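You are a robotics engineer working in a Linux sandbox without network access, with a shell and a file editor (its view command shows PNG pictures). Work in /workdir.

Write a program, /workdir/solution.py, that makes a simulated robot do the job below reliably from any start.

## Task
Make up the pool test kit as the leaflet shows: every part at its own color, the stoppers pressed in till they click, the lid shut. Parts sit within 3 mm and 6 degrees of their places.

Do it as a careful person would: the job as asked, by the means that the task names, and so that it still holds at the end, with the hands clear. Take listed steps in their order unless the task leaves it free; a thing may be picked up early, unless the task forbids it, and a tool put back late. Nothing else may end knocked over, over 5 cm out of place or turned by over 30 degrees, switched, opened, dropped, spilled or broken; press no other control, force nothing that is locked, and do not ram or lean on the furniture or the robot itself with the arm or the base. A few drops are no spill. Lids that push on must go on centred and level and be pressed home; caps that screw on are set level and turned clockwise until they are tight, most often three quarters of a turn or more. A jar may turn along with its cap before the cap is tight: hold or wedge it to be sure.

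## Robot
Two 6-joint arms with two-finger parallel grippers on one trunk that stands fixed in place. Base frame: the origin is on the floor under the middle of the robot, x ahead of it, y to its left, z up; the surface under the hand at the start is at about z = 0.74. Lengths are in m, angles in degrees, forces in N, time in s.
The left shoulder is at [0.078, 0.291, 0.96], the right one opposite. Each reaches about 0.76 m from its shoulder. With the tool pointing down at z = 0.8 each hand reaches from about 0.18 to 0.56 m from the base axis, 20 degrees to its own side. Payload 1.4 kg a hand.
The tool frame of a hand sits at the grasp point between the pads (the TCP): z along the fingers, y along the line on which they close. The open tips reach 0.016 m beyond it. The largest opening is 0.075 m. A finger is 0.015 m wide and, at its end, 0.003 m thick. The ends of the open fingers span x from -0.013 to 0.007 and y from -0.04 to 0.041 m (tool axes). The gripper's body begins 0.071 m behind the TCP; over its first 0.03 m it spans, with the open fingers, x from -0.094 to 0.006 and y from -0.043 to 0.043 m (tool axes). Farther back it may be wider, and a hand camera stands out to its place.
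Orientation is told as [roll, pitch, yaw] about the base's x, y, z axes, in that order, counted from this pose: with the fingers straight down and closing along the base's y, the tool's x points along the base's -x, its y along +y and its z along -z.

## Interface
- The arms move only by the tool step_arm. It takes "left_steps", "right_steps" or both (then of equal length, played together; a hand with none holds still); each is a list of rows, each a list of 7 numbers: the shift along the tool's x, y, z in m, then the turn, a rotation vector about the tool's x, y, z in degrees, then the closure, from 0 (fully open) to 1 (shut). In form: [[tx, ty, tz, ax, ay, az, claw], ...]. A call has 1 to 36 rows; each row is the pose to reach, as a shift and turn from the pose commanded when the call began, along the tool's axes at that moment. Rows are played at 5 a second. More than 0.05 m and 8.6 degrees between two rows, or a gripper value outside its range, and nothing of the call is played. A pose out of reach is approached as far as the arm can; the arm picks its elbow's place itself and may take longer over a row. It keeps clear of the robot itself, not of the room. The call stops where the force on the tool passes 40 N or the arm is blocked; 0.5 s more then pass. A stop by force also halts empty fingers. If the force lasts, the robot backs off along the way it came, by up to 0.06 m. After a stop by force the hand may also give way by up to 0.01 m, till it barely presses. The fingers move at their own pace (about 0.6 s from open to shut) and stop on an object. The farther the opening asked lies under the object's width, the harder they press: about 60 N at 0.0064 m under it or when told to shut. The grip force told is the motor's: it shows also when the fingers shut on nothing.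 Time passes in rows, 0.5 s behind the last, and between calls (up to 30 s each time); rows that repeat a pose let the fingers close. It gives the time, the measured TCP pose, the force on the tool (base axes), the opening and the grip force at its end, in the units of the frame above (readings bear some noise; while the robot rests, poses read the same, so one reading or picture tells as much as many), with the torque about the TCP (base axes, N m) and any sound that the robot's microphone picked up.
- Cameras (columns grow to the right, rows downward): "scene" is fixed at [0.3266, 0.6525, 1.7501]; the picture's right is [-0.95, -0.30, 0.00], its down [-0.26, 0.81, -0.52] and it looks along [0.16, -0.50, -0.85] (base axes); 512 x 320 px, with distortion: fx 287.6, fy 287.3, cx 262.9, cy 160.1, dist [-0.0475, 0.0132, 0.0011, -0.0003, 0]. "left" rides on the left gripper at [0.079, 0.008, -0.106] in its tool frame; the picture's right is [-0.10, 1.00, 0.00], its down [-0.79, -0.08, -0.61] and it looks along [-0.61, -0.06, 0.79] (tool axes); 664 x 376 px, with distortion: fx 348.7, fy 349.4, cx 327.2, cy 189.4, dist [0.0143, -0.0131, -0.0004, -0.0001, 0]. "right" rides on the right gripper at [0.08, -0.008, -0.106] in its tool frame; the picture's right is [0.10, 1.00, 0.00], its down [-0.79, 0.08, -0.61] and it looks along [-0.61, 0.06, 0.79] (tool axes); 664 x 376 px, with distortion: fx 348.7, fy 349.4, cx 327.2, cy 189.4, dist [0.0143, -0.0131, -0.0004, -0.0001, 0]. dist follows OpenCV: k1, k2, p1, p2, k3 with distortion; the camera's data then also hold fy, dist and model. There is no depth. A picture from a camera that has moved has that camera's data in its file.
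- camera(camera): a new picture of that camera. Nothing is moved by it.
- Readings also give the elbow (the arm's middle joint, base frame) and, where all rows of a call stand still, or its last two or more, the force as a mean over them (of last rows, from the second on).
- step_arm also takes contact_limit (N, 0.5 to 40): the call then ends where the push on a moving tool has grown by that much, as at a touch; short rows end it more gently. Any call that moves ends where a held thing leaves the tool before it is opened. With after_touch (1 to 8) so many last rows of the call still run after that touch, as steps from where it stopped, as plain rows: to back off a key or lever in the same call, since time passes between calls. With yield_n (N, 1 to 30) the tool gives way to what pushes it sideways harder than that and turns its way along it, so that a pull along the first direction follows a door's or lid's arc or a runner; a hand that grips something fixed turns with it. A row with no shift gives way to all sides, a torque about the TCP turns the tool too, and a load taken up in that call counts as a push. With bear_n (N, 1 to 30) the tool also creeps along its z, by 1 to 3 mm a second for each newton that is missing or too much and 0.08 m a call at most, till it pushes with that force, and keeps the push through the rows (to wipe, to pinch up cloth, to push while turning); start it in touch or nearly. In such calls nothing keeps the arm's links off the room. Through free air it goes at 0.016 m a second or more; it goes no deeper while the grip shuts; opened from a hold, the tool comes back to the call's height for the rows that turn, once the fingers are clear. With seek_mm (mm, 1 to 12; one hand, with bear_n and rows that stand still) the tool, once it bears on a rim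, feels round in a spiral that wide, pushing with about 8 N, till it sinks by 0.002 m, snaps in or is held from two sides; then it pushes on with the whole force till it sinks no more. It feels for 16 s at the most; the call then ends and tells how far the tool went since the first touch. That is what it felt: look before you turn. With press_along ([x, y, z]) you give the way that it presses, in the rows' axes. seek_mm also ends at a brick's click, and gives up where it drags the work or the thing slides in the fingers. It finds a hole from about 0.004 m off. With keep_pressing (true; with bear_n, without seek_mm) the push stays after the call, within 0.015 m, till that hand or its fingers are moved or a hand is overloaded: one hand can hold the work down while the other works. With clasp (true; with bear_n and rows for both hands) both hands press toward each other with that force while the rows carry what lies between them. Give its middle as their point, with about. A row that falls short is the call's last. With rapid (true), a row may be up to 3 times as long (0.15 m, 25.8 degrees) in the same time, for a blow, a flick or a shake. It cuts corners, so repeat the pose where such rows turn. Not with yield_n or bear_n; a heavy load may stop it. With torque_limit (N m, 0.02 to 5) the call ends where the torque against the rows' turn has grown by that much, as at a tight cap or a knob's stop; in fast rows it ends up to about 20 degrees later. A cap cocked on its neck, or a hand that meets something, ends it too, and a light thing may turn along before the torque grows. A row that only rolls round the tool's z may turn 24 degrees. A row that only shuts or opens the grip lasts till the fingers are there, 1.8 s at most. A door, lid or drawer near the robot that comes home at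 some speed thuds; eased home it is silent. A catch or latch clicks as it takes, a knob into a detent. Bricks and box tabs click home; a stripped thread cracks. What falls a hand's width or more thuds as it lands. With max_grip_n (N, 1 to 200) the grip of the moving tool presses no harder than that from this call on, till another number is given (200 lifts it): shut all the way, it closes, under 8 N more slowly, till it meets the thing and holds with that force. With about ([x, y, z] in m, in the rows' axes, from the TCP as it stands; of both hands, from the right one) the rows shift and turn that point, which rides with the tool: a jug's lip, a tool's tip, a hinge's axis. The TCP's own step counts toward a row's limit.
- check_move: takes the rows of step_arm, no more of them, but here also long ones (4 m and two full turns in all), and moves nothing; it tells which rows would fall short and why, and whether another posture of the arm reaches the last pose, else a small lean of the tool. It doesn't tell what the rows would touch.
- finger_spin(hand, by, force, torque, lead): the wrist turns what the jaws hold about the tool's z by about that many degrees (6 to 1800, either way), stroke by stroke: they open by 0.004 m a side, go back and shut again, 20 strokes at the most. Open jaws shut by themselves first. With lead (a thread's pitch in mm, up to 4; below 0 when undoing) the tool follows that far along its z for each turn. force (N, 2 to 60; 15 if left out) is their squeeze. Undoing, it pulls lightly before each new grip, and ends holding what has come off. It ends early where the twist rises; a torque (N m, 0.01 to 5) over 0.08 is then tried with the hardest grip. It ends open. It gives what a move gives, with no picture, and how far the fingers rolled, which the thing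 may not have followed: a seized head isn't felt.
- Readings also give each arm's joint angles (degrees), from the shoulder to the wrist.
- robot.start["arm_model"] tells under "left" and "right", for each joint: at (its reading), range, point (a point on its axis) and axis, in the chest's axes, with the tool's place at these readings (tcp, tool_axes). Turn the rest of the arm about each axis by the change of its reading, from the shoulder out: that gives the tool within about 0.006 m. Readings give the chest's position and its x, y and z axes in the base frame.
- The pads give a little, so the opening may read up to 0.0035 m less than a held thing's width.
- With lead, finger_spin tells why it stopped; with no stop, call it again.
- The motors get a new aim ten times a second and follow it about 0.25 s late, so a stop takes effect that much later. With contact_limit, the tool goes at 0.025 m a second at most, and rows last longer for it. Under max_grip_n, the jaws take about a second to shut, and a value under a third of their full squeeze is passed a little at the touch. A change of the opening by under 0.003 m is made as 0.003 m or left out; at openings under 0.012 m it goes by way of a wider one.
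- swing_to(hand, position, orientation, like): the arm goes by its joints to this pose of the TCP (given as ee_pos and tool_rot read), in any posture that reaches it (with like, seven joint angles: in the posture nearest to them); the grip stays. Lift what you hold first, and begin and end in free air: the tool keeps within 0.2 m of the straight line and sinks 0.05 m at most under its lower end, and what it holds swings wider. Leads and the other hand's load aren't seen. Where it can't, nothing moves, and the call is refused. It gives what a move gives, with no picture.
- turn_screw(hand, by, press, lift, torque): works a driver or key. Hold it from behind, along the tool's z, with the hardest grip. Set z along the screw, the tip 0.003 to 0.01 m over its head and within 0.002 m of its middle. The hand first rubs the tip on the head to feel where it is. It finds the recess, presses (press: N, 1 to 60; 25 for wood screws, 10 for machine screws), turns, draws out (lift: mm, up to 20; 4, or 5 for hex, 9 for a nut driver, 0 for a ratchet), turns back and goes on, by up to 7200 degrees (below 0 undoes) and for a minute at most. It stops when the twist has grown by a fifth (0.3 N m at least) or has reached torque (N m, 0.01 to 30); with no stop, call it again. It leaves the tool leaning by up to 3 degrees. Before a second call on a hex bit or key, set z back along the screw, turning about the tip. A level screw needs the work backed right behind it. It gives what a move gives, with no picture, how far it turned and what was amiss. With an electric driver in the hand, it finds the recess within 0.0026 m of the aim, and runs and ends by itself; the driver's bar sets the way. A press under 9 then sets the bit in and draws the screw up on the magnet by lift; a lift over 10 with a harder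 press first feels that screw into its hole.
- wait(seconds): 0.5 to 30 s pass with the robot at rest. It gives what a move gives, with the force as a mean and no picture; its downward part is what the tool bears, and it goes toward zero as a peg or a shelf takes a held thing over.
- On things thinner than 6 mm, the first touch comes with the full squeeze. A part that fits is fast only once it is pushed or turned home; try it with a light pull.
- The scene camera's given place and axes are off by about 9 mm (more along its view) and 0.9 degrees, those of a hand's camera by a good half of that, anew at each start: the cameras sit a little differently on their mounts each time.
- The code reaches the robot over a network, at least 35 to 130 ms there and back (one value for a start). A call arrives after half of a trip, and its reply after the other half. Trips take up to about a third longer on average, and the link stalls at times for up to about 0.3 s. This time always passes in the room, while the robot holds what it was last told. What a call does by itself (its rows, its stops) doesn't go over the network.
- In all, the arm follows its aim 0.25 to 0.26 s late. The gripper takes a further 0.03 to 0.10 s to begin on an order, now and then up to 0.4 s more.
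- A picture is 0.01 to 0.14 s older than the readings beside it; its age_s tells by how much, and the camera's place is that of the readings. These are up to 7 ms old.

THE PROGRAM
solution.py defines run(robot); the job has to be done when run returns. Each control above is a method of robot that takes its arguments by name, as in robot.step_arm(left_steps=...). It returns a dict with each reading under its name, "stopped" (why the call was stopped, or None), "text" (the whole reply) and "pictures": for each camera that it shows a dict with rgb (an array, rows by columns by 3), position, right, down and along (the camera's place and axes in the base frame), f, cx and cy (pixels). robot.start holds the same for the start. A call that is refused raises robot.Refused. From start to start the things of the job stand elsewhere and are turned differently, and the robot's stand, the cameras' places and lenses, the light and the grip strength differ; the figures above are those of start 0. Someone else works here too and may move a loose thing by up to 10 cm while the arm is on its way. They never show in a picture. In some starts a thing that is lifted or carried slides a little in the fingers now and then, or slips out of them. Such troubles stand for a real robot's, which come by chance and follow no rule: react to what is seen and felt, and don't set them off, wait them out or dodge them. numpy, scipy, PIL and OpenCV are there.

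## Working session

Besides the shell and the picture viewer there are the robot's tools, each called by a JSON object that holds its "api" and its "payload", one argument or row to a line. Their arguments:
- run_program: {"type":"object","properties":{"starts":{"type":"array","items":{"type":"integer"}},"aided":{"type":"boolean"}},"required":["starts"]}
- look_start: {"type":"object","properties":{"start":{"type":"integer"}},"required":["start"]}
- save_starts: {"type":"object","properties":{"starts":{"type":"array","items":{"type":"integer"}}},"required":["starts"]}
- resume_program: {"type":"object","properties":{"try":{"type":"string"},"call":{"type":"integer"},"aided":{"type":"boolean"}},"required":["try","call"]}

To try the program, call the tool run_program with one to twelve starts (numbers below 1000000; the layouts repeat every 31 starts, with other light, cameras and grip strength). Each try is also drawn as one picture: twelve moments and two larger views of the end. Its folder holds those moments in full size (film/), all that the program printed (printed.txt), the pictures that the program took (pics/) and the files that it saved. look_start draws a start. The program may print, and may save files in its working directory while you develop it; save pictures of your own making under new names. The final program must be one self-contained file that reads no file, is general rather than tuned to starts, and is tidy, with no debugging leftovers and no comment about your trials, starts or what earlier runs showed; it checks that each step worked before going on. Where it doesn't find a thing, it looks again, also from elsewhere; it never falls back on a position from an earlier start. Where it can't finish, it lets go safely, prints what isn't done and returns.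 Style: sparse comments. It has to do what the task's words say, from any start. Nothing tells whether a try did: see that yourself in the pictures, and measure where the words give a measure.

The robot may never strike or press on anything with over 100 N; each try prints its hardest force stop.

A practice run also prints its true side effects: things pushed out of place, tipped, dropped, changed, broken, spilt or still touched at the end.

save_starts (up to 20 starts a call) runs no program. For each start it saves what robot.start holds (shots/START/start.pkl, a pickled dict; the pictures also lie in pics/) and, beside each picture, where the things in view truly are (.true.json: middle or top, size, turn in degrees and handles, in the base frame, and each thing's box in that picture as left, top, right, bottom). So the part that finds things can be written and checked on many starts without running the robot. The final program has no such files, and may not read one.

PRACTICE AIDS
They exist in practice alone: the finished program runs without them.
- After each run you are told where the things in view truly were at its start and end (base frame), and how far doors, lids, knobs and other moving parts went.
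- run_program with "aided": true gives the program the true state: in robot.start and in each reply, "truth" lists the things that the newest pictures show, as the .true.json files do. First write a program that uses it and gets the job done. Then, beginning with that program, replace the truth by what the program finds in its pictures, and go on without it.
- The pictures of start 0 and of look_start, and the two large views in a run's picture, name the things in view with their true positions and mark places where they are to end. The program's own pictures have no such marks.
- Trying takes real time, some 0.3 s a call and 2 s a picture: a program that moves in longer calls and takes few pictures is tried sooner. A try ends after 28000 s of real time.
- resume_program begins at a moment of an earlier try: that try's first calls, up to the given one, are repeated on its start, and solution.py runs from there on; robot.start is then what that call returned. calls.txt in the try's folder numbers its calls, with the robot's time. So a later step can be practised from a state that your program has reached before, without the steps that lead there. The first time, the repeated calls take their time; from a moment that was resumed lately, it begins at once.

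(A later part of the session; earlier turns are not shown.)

```bash
cd /workdir && wc -l src/*.py && cat build.sh
```

```text
   261 src/a_base.py
   181 src/b_vision.py
   136 src/c_case.py
   451 src/d_parts.py
   115 src/e_space.py
   215 src/f_arm.py
   162 src/g_survey.py
   161 src/h_plan.py
   228 src/i_job.py
   186 src/j_sight.py
   409 src/k_job.py
    24 src/l_run.py
  2529 total
#!/bin/bash
cd /workdir; cat src/*.py ${1:+dev/util.py} $@ > solution.py; python3 -c "import solution" 
```

```bash
cd /workdir && cat src/i_job.py
```

```text
# ---------------------------------------------------------------- finding the parts

SEARCH_ORDER = ('yellow', 'orange', 'red', 'purple', 'blue', 'green', 'pink', 'black', 'brown', 'rack', 'block',
                'tube', 'white', 'teal stopper', 'yellow stopper', 'red stopper')
SURE, LIKELY = 0.68, 0.5


class Scene(Bench):
    """Where the parts are."""

    def __init__(self, robot):
        super().__init__(robot)
        self.parts = make_parts()
        self.rack = Rack(self.parts)

    def things(self, *without):
        return [piece for part in (*self.parts.values(), self.rack)
                if part.pose is not None and not part.lost and part not in without for piece in part.solids(part.pose)]

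    def base_of(self, part):
        return part.host.pose if part.host else self.case

    def seat_of(self, part):
        return self.base_of(part) @ part.seat

    def set_case(self, frame):
        self.case = standing(*frame[:2, 3], yaw_of(frame))
        for part in self.parts.values():
            if part.placed:
                part.pose = self.seat_of(part)

    def note(self, thing, frame):
        thing.pose, thing.lost = frame, False
        if thing is self.rack:
            for part, place in self.rack.members.items():
                self.note(part, frame @ place)
        if frame[1, 3] > self.case[1, 3] - 0.12:
            self.free_depth = max(self.free_depth, apply(inv(self.case), frame[:3, 3])[0] + 0.055)

    def searcher(self, pictures, middle=None, radius=1.0):
        low, high = np.array([0.12, -0.66]), np.array([0.88, 0.66])
        if middle is not None:
            low, high = np.maximum(low, middle[:2] - radius), np.minimum(high, middle[:2] + radius)
        return Search(pictures, low, high, self.screens() + [case_box(self.case)])

    def opaque(self, *without):
        return self.screens() + [case_box(self.case)] + self.things(self.parts['block'], self.parts['tube'], *without)

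    def candidates(self, search, thing, lying=False):
        own = [thing, *self.rack.members] if thing is self.rack else [thing]
        taken, search.screens = self.things(*own) + [case_box(self.case)], self.opaque(*own)
        found = search.find(thing, taken)
        if lying and thing is not self.rack:
            found += [(share - 0.05, frame) for share, frame in search.find(thing, taken, True)]
        doubtful = [self.leaflet_space()]
        found = [(share + thing.faint - 0.1 * (clearance(frame[None, :3, 3], 0.01, doubtful) < 0), frame) for share, frame in found]
        return sorted(found, key=lambda result: -result[0])

    def look_around(self, middle, radius, most):
        grid = np.linspace(-radius, radius, 7)
        points = np.array([(middle[0] + x, middle[1] + y, TABLE + 0.035) for x in grid for y in grid])
        return self.survey(points[clearance(points[:, None], 0.0, [case_box(self.case)]) > 0], sharp=0.28, most=most)

    def pin_down(self, thing, found, earlier=None):
        """Takes the best candidate if it is beyond doubt, or else the one that a closer look bears out.

        With the earlier pictures of a thing that has been lost, it may also be lying.
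        """
        debug(' candidates', thing.name, [f'{s:.2f} {f[0,3]:.3f},{f[1,3]:.3f} {lean_of(f):.0f}' for s, f in found[:3]])
        if found and found[0][0] > SURE and all(
                share < found[0][0] - 0.12 or np.all(np.linalg.norm((frame - found[0][1])[:3, 2:], axis=0) < (0.5, 0.03))
                for share, frame in found[1:]):
            self.note(thing, found[0][1])
            return
        closer = []
        for share, frame in found[:3]:
            if share > max(0.25, found[0][0] - 0.25) and not any(share > SURE for share, _ in closer):
                middle = apply(frame, thing.height / 2 * UP)
                pictures = self.look_around(middle, 0.02, 3)
                if pictures:
                    closer += self.candidates(self.searcher(pictures + (earlier or []), middle, 0.11), thing, bool(earlier))[:1]
        debug(' closer', [f'{s:.2f} {f[0,3]:.3f},{f[1,3]:.3f} {lean_of(f):.0f}' for s, f in closer])
        share, frame = max(closer + found[:1], key=lambda result: result[0], default=(0, None))
        if share > LIKELY:
            self.note(thing, frame)

    def find_parts(self):
        self.survey(SURVEYED, self.pictures)
        search = self.searcher(self.pictures[:])
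        things = [self.parts.get(name, self.rack) for name in SEARCH_ORDER]
        for thing in things:
            self.pin_down(thing, self.candidates(search, thing))
        for thing in things:
            if thing.lost:
                self.find_again(thing)

    def find_again(self, part):
        """Looks near where the part was last, then ever farther."""
        thing = self.rack if part in self.rack.members else part
        thing.lost, thing.sunk, pictures = True, False, []
        for radius in (1.0, 1.0) if thing.pose is None else (0.12, 0.25, 1.0):
            if radius < 1:
                middle = apply(thing.pose, thing.height / 2 * UP)
                pictures += self.look_around(middle, radius, 6)
                search = self.searcher(pictures, middle, radius + 0.1)
            else:
                pictures += self.survey(SURVEYED)
                search = self.searcher(pictures)
            self.pin_down(thing, self.candidates(search, thing, True), pictures)
            if not thing.lost:
                part.sought = True
                return
        raise Stuck(f'the {thing.name} was not found')

    def free_spots(self, part, room, count):
        """Well spread places among the parts' first places that are clear and handy."""
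        cells = np.array([(x, y, TABLE + 0.015) for x in np.arange(0.2, 0.6, 0.02) for y in np.arange(-0.5, 0.5, 0.02)])
        inside = [cv2.pointPolygonTest(self.work_area, (float(x), float(y)), True) > room - 0.035 for x, y, _ in cells]
        reach = np.min([np.linalg.norm((cells - shoulder(arm.side))[:, :2], axis=1) for arm in self.arms], 0)
        shadow = solid(self.case, (-CASE_HALF[0], -CASE_HALF[1], 0), (0.5, CASE_HALF[1], RIM))
        clear = clearance(cells[:, None], room - 0.02, self.things(part) + [shadow]) > 0.02
        cells = cells[inside & clear & (reach > 0.2) & (reach < 0.46)]
        spots = list(cells[np.argsort(np.linalg.norm(cells - self.case[:3, 3], axis=1))[:1]])
        while 0 < len(spots) < min(count, len(cells)):
            spots.append(cells[np.argmax(np.min([np.linalg.norm(cells - spot, axis=1) for spot in spots], 0))])
        return [shift(x, y, TABLE) for x, y, _ in spots]

    def mark_work_area(self):
        corners = apply(self.case, np.array([(x, y, 0) for x in (-0.1, 0.1) for y in (-0.16, 0.16)]))
        places = [part.pose[:3, 3] for part in self.parts.values()]
        self.work_area = cv2.convexHull(np.float32(np.r_[corners, places][:, :2]))


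# ---------------------------------------------------------------- planning

EASY, RELAY_COST, LID_COST = 6.0, 4.0, 5.0
LID_ANGLES = rad(np.r_[110:-1:-5, -2])
LOWERED_STEPS = 18


class Planner(Scene):
    def surroundings(self, arm, part, lid=LID_OPEN, other_joints=None):
        other = self.other(arm)
        return (self.things(part, part.host, self.rack) + [CROSSBAR, self.leaflet_space()]
                + lid_solids(self.case, lid) + arm_solids(other, home(other) if other_joints is None else other_joints))

    def socket(self, part):
        return case_solids(self.case) + (part.host.solids(part.host.pose) if part.host else [])

    def table_reaches(self, arm, part, frame, grips, solids, skew=(0, 0, 0)):
        rack = self.rack.solids(self.rack.pose)
        if part.sunk:
            return reaches(arm, part, frame, grips, solids + rack, self.socket(part), part.depth)
        solids = solids + self.socket(part)
        if part in self.rack.members:
            return reaches(arm, part, frame, grips, solids, rack, self.rack.height)
        return reaches(arm, part, frame, grips, solids + rack, skew=skew)

    def pick_reaches(self, part, grips):
        """Each arm's Reach for each grip; where the open lid is in the way, the other arm holds it lowered."""
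        def with_solids(arm, solids):
            found = self.table_reaches(arm, part, part.pose, grips, solids)
            for skew in part.skews if costs_of(found).min() > 2 and lean_of(part.pose) < 0.3 and not part.sunk else ():
                found = better_of(found, self.table_reaches(arm, part, part.pose, grips, solids, skew),
                                  2 + abs(skew[0]) / 4 + abs(skew[2]) / 12)
            return found

        found = [with_solids(arm, self.surroundings(arm, part)) for arm in self.arms]
        if min((costs_of(mine) + costs_of(grips)).min() for mine in found) > LID_COST:
            for k, arm in enumerate(self.arms):
                other = self.other(arm)
                path, _ = self.way_for_lid(other, LID_ANGLES[:LOWERED_STEPS])
                if len(path) > LOWERED_STEPS / 2:
                    solids = self.surroundings(arm, part, LID_ANGLES[len(path) - 1], other.joints_for(path[-1]))
                    found[k] = better_of(found[k], with_solids(arm, solids), LID_COST, lid_lowered=True)
        return found[0] + found[1]

    def seat_reaches(self, arm, part, grips, wanted):
        solids = self.surroundings(arm, part) + self.rack.solids(self.rack.pose)
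        found = np.array([Reach() for _ in grips])
        for drop, cost in part.drops:
            chosen = np.flatnonzero(wanted & (costs_of(found) > cost))
            if len(chosen):
                raised = reaches(arm, part, shift(z=drop) @ self.seat_of(part), [grips[k] for k in chosen], solids,
                                 self.socket(part), part.depth - drop, False)
                found[chosen] = better_of(found[chosen], raised, cost, drop=drop)
        return found

    def way_for_lid(self, arm, angles):
        other = self.other(arm)
        solids = self.things() + wall_solids(self.case) + arm_solids(other, home(other)) + [CROSSBAR, table_solid()]
        return lid_path(arm, self.case, angles, solids)

    def first_hop(self, part, grips, entry):
        """Chooses among all arms and grips, which cost `entry` to get, and where to bring the part with it.

        Where no grip suits the seat, the part is first stood on the table and gripped anew.
        Gives the choice's index, the Reach for letting go, and whether that is at the seat.
        """
        def at_seat(wanted):
            return [reach for arm, mine in zip(self.arms, wanted.reshape(2, -1))
                    for reach in self.seat_reaches(arm, part, grips, mine)]

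        own, least = np.tile(costs_of(grips), 2), entry.min()
        stations = [at_seat(entry + own < least + EASY)]
        onward = costs_of(stations[0])[None]
        for lying in (False, True):
            if (entry + own + onward).min() > least + (30 if lying else EASY):
                if not lying:
                    stations = [at_seat(np.isfinite(own))]
                for spot in self.free_spots(part, max(part.half[0] + 0.035, lying * (part.height / 2 + 0.02)), 4 if lying else 7):
                    for stance in part.stances(30)[lying] if lying or part.stands else ():
                        stations.append([reach for arm in self.arms for reach in self.table_reaches(
                            arm, part, spot @ stance, grips, self.surroundings(arm, part))])
                costs = onward = np.array([costs_of(station) for station in stations])
                rest = np.r_[0, np.full(len(costs) - 1, np.inf)]
                for _ in range(4):
                    onward = costs + rest[:, None]
                    rest[1:] = RELAY_COST + (costs[1:] + own + onward.min(0)).min(1)
        totals = entry + own + onward
        station, choice = np.unravel_index(totals.argmin(), totals.shape)
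        debug(' plan', totals.min(), 'entry', entry[choice], 'own', own[choice], 'station', station, len(stations))
        if not np.isfinite(totals.min()):
            part.lost = True
            raise Trouble('no grip brings it to its place')
        return choice, stations[station][choice], station == 0
```

```bash
cd /workdir && cat src/k_job.py
```

```text
# ---------------------------------------------------------------- the job

# Where to dab a part down, in mm along and across the fingers' plane, until it finds its way in.
DABS = [(0, 0), (0, 0), (-1.7, 0), (1.7, 0), (0, 1.5), (0, -1.5), (-2.5, 1.7), (2.5, -1.7), (2.5, 1.7), (-2.5, -1.7), (-4, 0), (4, 0)]
MOST_FAILURES = 5


def centred(part, grip, held):
    """The part's pose in the tool once the fingers have shut on it."""
    return step(six_of(unspun(part, held, inv(grip.tool)) @ grip.tool) * [1, 0, 1, 0, 1, 0]) @ inv(grip.tool)


def shifted(tool, shifts):
    return [shift(*offset) @ tool for offset in shifts]


def clicked(arm):
    return 'snap' in arm.sounds or 'click' in arm.sounds


class Job(Gauge):
    def __init__(self, robot):
        super().__init__(robot)
        self.grips = {part: grips_for(part, part.holds) for part in self.parts.values()}
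        self.part, self.width, self.lid_holder, self.lid_way = None, None, None, []

    def find_case_again(self):
        arm = self.carrier or self.arms[0]
        self.back_off(arm)
        self.park(self.other(arm))
        joints, _ = self.views(arm, apply(self.case, PLATE * UP), 0.3, 0.45)
        for goal in [arm.joints, *joints[:6]]:
            self.move(arm, goal)
            fit = find_case(self.look(arm))
            if fit:
                self.set_case(fit.pose)
                return
        raise Stuck('the case was not found again')

    def back_off(self, arm):
        """Leaves by the way that the hand came."""
        way, arm.way_out = [tool for tool in arm.way_out if tool[2, 3] > arm.tool()[2, 3] + 0.004], []
        if way:
            arm.glide(way)

    def still_held(self):
        return self.carrier.gap > 0.0015 and -0.0055 < self.carrier.gap - self.width < 0.004

    def check_held(self):
        if not self.still_held():
            raise Trouble('the part is not in the fingers')

    # ---- taking

    def fetch(self, part):
        if lean_of(part.pose) > 0.5:
            self.grips[part] = grips_for(part, part.holds, fallen=True)
        grips = self.grips[part]
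        options = self.pick_reaches(part, grips)
        choice, _, _ = self.first_hop(part, grips, costs_of(options))
        arm, grip, reach = self.arms[choice // len(grips)], grips[choice % len(grips)], options[choice]
        debug(part.name, arm.name, 'tilt', np.degrees(np.arccos(-grip.tool[2, 2])), grip.width, 'lid', reach.lid_lowered, 'open', reach.opening)
        if reach.lid_lowered:
            self.park(arm)
            self.lower_lid(self.other(arm), LID_ANGLES[:LOWERED_STEPS])
        else:
            self.park(self.other(arm))
        arm.claw = 1 - reach.opening / WIDEST
        self.move(arm, arm.joints_for(shift(*reach.empty[-1]) @ reach.tool))
        tool = self.reach_for(arm, part, reach)
        self.held = centred(part, grip, inv(arm.tool()) @ tool @ inv(grip.tool))
        self.gripped = self.held, spread_at(FRESH, self.held)
        arm.set_gap(0, max_grip_n=part.squeeze)
        debug(' gap', arm.gap * 1e3, arm.grip, arm.force)
        self.carrier, self.width = arm, grip.width
        if not self.still_held():
            self.carrier = None
            arm.shunned.append(tool)
            arm.set_gap(reach.opening)
            raise Trouble('the fingers missed it')
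        self.rack.members.pop(part, None)
        body, part.sunk = part.spheres(), False
        arm.load, arm.weight = np.c_[apply(self.held, body[:, :3]), body[:, 3]], part.weight
        arm.way_out = shifted(tool, reach.laden)
        self.back_off(arm)

    def reach_for(self, arm, part, reach):
        """Brings the open fingers round the part by sight; gives the tool's pose for the grip."""
        screens = self.things(part, part.host) + wall_solids(self.case) + self.screens() + self.socket(part) * part.sunk
        sure, part.sought = part.sought or part.sunk, False
        seen, fit = self.sight(arm.look(), part, part.pose, screens)
        if fit.share + part.faint < 0.45 or fit.hits < 10:
            if not sure:
                part.lost = True
                raise Trouble('it was not where it had been')
            seen = part.pose
        change = six_of(inv(part.pose) @ seen)
        if np.linalg.norm(change[:3]) > 0.012 or np.linalg.norm(change[3:]) > rad(12):
            self.note(part, seen)
            raise Trouble('it had moved')
        tool = seen @ inv(part.pose) @ reach.tool
        part.lost, arm.way_out = True, shifted(tool, reach.empty)
        arm.glide(arm.way_out[-2::-1])
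        arm.settle(tool, 0.002)
        seen, fit = self.sight(arm.look(), part, seen, screens)
        if fit.share < 0.15 and fit.tried > 12 and not sure:
            raise Trouble('it was not between the fingers')
        if fit.share > 0.55 and fit.hits > 12:
            tool = seen @ inv(part.pose) @ reach.tool
            arm.settle(tool, 0.0025)
        if lean_of(seen) > 1 and part.half[1] < 0.008:
            arm.glide([shift(z=-0.004) @ tool], touching=True)
        return tool

    # ---- placing

    def let_go(self, part, reach):
        arm = self.carrier
        arm.ease()
        part.pose, part.lost = arm.tool() @ self.held, False
        self.carrier, arm.load, arm.weight = None, np.zeros((0, 4)), 0.0
        arm.way_out = shifted(arm.tool(), reach.empty)
        arm.set_gap(reach.opening)
        self.back_off(arm)

    def approach(self, arm, reach):
        self.park(self.other(arm))
        way = shifted(reach.tool, reach.laden)
        self.move(arm, arm.joints_for(way[-1]))
        arm.way_out = way

    def deliver(self, part, watched):
        arm = self.carrier
        picture = arm.look()
        self.check_held()
        watched |= self.measure_held(picture, part)
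        if self.lid_holder:
            tool = arm.tool()
            self.move(arm, tucked(arm, rad(25) * arm.side, 0.34, max(tool[2, 3], 0.92), lean_of(tool * -1)))
            self.raise_lid()
        grips = [Grip(inv(self.held), self.width), *self.grips[part]]
        entry = np.full(len(self.arms) * len(grips), np.inf)
        entry[self.arms.index(arm) * len(grips)] = 0
        _, reach, at_seat = self.first_hop(part, grips, entry)
        self.approach(arm, reach)
        if at_seat:
            self.insert(arm, part, reach, watched)
        else:
            self.set_down(arm, part, reach)

    def set_down(self, arm, part, reach):
        goal = reach.tool @ self.held
        arm.glide(arm.way_out[-2:0:-1] + [shift(z=0.012) @ reach.tool])
        self.measure_held(arm.look(), part)
        self.check_held()
        arm.glide([shift(z=z) @ goal @ inv(self.held) for z in (0.004, -0.007)], 0.005, touching=True)
        debug(' set', arm.miss(goal @ inv(self.held)) * 1e3)
        self.let_go(part, reach)
        part.pose = shift(*(part.pose - goal)[:2, 3]) @ goal

    def aim_at(self, arm, part, goal):
        """The tool's pose, by sight, that brings the held part to `goal`, a pose in its seat."""
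        picture = arm.look()
        self.check_held()
        self.measure_held(picture, part)
        if not self.sight_case(picture, part.solids(picture.tool @ self.held) + self.things(part)):
            self.find_case_again()
            raise Trouble('the case was not where it had been')
        if self.watcher:
            self.measure_from_side(part)
            self.measure_held(picture, part)
        tool = self.sight_seat(picture, part, picture.tool @ self.held) @ goal @ inv(self.held)
        debug(' rel', six_of(inv(tool @ self.held) @ picture.tool @ self.held) * 1e3)
        return tool

    def dab(self, arm, tool, rim):
        """Sets the part down lightly at and round its mouth; gives the tool's pose with which it went in, or None."""
        across = unit(tool[:3, 1] * [1, 1, 0])
        lag = np.zeros(3)
        for a, b in DABS:
            offset = (a * np.cross(UP, across) + b * across) * MM
            aim = shift(*offset + lag) @ tool
            arm.play(arm.joints_for(np.array([shift(z=rim + z * MM) @ aim for z in (5, 5, 2, -2, -6, -10, -10)])), True)
            landed = -arm.miss(tool, self.held[:3, 3])
            debug(' dab', (a, b), (landed - rim * UP) * 1e3, arm.force)
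            self.check_held()
            if landed[2] < rim - min(0.005, 0.55 * rim):
                return aim
            lag += 0.25 * (offset - landed) * [1, 1, 0]
        return None

    def press_till_click(self, arm, tool):
        """Pushes ever harder, but not on a stopper that rides on its rim."""
        for depth in np.arange(0.02, 0.12, 0.008):
            if clicked(arm) or arm.force[2] > 28 or arm.force[2] > 11 and arm.miss(tool)[2] < -0.003:
                break
            arm.send(in_steps([arm.aim, forward(arm.side, arm.joints_for(shift(z=-depth) @ tool))[0]], 0.008))
            debug(' press', depth, arm.miss(tool) * 1e3, arm.force, arm.sounds)

    def insert(self, arm, part, reach, watched):
        goal, rim = inv(self.seat_of(part)) @ reach.tool @ self.held, part.depth - reach.drop
        arm.glide([tool for tool in arm.way_out[-2::-1] if tool[2, 3] > reach.tool[2, 3] + rim + 0.02]
                  + [shift(z=rim + 0.02) @ reach.tool])
        arm.sounds = ''
        for attempt in range(2):
            if (watched or attempt) and not self.watcher:
                self.post_watcher(arm, part, shifted(reach.tool, [(0, 0, 0), reach.laden[-1], reach.empty[-1]]))
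            arm.glide([shift(z=rim + 0.006) @ self.aim_at(arm, part, goal)], 0.007)
            tool = self.dab(arm, self.aim_at(arm, part, goal), rim)
            if tool is not None:
                arm.glide([shift(z=-0.007 * (not reach.drop)) @ tool], 0.006, touching=True)
                debug(' down', arm.miss(tool) * 1e3, arm.force)
                if part.clicks:
                    self.watcher = None
                    self.park(self.other(arm))
                    self.press_till_click(arm, tool)
                if clicked(arm) or arm.miss(tool)[2] > (-0.002 if part.clicks else -0.007):
                    break
            arm.ease()
            arm.glide([shift(z=reach.tool[2, 3] + rim + 0.02 - arm.tool()[2, 3]) @ arm.tool()])
        else:
            arm.shunned.append(reach.tool)
            raise Trouble('it did not go in')
        self.check_held()
        self.let_go(part, reach)
        part.pose, part.sunk = self.seat_of(part), True
        self.check_seated(arm, part)

    def check_seated(self, arm, part):
        for pressed in (False, True):
            offset = np.eye(4) if part.clicks and clicked(arm) else self.seating(arm, part)
            if offset is None:
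                part.lost = True
                raise Trouble('it is not seen in its place')
            if lean_of(offset) > part.most_lean or offset[2, 3] > 0.8 * part.depth + 0.002:
                part.pose = self.seat_of(part) @ offset
                raise Trouble('it sits askew')
            if pressed or (clicked(arm) if part.clicks else offset[2, 3] < 0.004):
                break
            arm = self.press_home(part, offset[2, 3])
        if part.clicks and not clicked(arm):
            part.pose = self.seat_of(part) @ offset
            raise Trouble('it did not click')
        part.placed = True

    def press_home(self, part, height):
        """Presses with the shut fingertips on the top of a part that stands this much too high."""
        grips = grips_for(part, [(yaw, (0, 0, part.height + FINGER_TIP - PAD[2]), 0.0, 0) for yaw in ((0,) if part.round else (0, 90, 180, 270))])
        options = [(grip.cost + reach.cost, arm, reach) for arm in self.arms for grip, reach in zip(grips, reaches(
            arm, part, part.pose, grips, self.surroundings(arm, part), self.socket(part), part.depth, False))]
        cost, arm, reach = min(options, key=lambda option: option[0])
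        if not np.isfinite(cost):
            raise Trouble('it cannot be pressed home')
        self.watcher = None
        self.park(self.other(arm))
        arm.claw = 1.0
        self.move(arm, arm.joints_for(shift(*reach.empty[-1]) @ reach.tool))
        self.sight_case(arm.look(), self.things())
        tool = arm.case_seen[0] @ inv(self.case) @ reach.tool
        over = shift(z=height + 0.008) @ tool
        arm.way_out, arm.sounds = shifted(over, reach.empty), ''
        arm.glide([arm.way_out[-2], over])
        arm.settle(over, 0.0015)
        arm.glide([shift(z=-0.015) @ tool], 0.006, touching=True)
        if part.clicks:
            self.press_till_click(arm, shift(z=0.002) @ tool)
        arm.ease()
        self.back_off(arm)
        return arm

    def recover(self):
        """Brings the hands clear after a step has failed, and notes what has become of the part."""
        arm, part = self.carrier, self.part
        if arm:
            arm.read(arm.robot.wait(seconds=1))
            if not self.still_held():
                part.pose = standing(*apply(arm.tool() @ self.held, part.height / 2 * UP)[:2])
                self.carrier, arm.load, arm.weight = None, np.zeros((0, 4)), 0.0
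        for arm in self.arms:
            self.back_off(arm)
        if self.lid_holder and not self.carrier:
            self.park(self.other(self.lid_holder))
            self.raise_lid()

    def install(self, part):
        for arm in self.arms:
            arm.shunned = []
        self.part, failures, with_this_grip = part, 0, 0
        for _ in range(24):
            self.watcher = None
            try:
                if with_this_grip == 2:
                    with_this_grip = 0
                    self.put_down(part)
                    part.lost = True
                elif self.carrier:
                    self.deliver(part, part.snug or failures > 1)
                elif part.lost:
                    self.find_again(part)
                else:
                    self.fetch(part)
            except Trouble as trouble:
                print(f'{part.name}: {trouble}.')
                failures += 1
                with contextlib.suppress(Trouble):
                    self.recover()
                with_this_grip += 1
            with_this_grip *= bool(self.carrier)
            if self.lid == 0:
                raise Stuck('the lid fell shut')
            if part.placed or failures > MOST_FAILURES:
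                break
        if not part.placed:
            raise Stuck(f'the {part.name} could not be put in its place')

    def keep_upright(self, part):
        """Sets a part in anew if later work has made it lean."""
        offset = self.inspect(part)
        if offset is not None and lean_of(offset) > part.most_lean:
            print(f'{part.name}: it has come to lean.')
            part.pose, part.placed = self.seat_of(part) @ offset, False
            self.install(part)

    def put_down(self, part):
        """Stands or lays the held part on a free spot, or else lowers it onto one as it is."""
        arm, grips = self.carrier, [Grip(inv(self.held), self.width)]
        spots = [spot for room in (part.height / 2 + 0.035, 0.05, 0.03) for spot in self.free_spots(part, room, 5)]
        for lying, spot in itertools.product((False, True)[not part.stands:], spots):
            for stance in part.stances(30)[lying]:
                reach, = self.table_reaches(arm, part, spot @ stance, grips, self.surroundings(arm, part))
                if np.isfinite(reach.cost):
                    with contextlib.suppress(Trouble):
                        self.approach(arm, reach)
                        return self.set_down(arm, part, reach)
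        body = arm.spheres()
        for spot in spots:
            tool = pose(arm.tool()[:3, :3], spot[:3, 3] + 0.2 * UP)
            low = shift(z=TABLE + 0.002 - (apply(tool, body[:, :3])[:, 2] - body[:, 3]).min()) @ tool
            if np.isfinite(strain(arm.joints_for(np.array([tool, low])))).all():
                self.move(arm, arm.joints_for(tool))
                arm.glide([low], 0.01)
                return self.let_go(part, Reach(opening=self.width + 0.02, empty=[0.08 * UP]))

    def withdraw(self):
        """Lets go of whatever the hands still hold and takes them clear."""
        steps = [lambda: self.carrier and self.put_down(self.part), lambda: self.lid_holder and self.raise_lid()]
        for action in steps + [functools.partial(call, arm) for call in (self.back_off, self.park) for arm in self.arms]:
            with contextlib.suppress(Trouble):
                action()

    # ---- the lid

    def lower_lid(self, arm, angles):
        """Pinches the tab and leads the lid through these angles, as far as the arm can."""
        path, _ = self.way_for_lid(arm, angles)
        arm.claw = 0.0
        way = [path[0] @ shift(z=-back) for back in (0, 0.03, 0.07)]
        self.move(arm, arm.joints_for(way[-1]))
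        arm.way_out = way
        arm.glide(way[-2::-1])
        arm.settle(path[0], 0.002)
        arm.set_gap(0, max_grip_n=15)
        debug(' tab', arm.gap, len(path))
        if abs(arm.gap - TAB_WIDTH) > 0.006:
            arm.set_gap(WIDEST)
            self.back_off(arm)
            self.find_case_again()
            raise Trouble('the fingers missed the tab')
        self.lid_holder, self.lid_way, self.lid, arm.way_out = arm, path, angles[len(path) - 1], []
        arm.glide(path[1:-2] + in_steps(path[-3:], 0.0015), 0.012, touching=True)
        debug(' led', arm.gap, arm.miss(path[-1]) * 1e3, arm.force, extras(arm.reply))

    def release_lid(self, angle, way_out):
        arm, self.lid_holder, self.lid = self.lid_holder, None, angle
        arm.ease()
        arm.set_gap(0.066)
        debug(' released', arm.sounds)
        with contextlib.suppress(Trouble):
            arm.glide([shift(*way_out) @ arm.tool()], 0.01)
        self.park(arm)

    def raise_lid(self):
        arm = self.lid_holder
        nearest = np.argmin([np.linalg.norm(arm.miss(tool)) for tool in self.lid_way])
        arm.glide(self.lid_way[nearest::-1], 0.012, touching=True)
        debug(' raised', arm.gap, arm.miss(self.lid_way[0]) * 1e3, arm.force, extras(arm.reply))
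        slipped = abs(arm.gap - TAB_WIDTH) > 0.006
        self.release_lid(LID_OPEN, -0.03 * arm.tool()[:3, 2])
        if slipped and not self.tab_shows(LID_OPEN):
            self.lid = 0.0

    def shut_lid(self):
        for _ in range(4):
            ways = [(*self.way_for_lid(arm, LID_ANGLES), arm) for arm in self.arms]
            _, _, arm = min(ways, key=lambda way: way[1] - len(way[0]))
            try:
                self.park(self.other(arm))
                arm.sounds = ''
                self.lower_lid(arm, LID_ANGLES)
                self.release_lid(0.0, 0.06 * UP)
            except Trouble as trouble:
                print(f'lid: {trouble}.')
                self.recover()
            if self.lid == 0 and (self.tab_shows(0.0) or not self.tab_shows(LID_OPEN) and self.tab_shows(0.0)):
                return
            self.lid = LID_OPEN
        raise Stuck('the lid is not seen shut')
```

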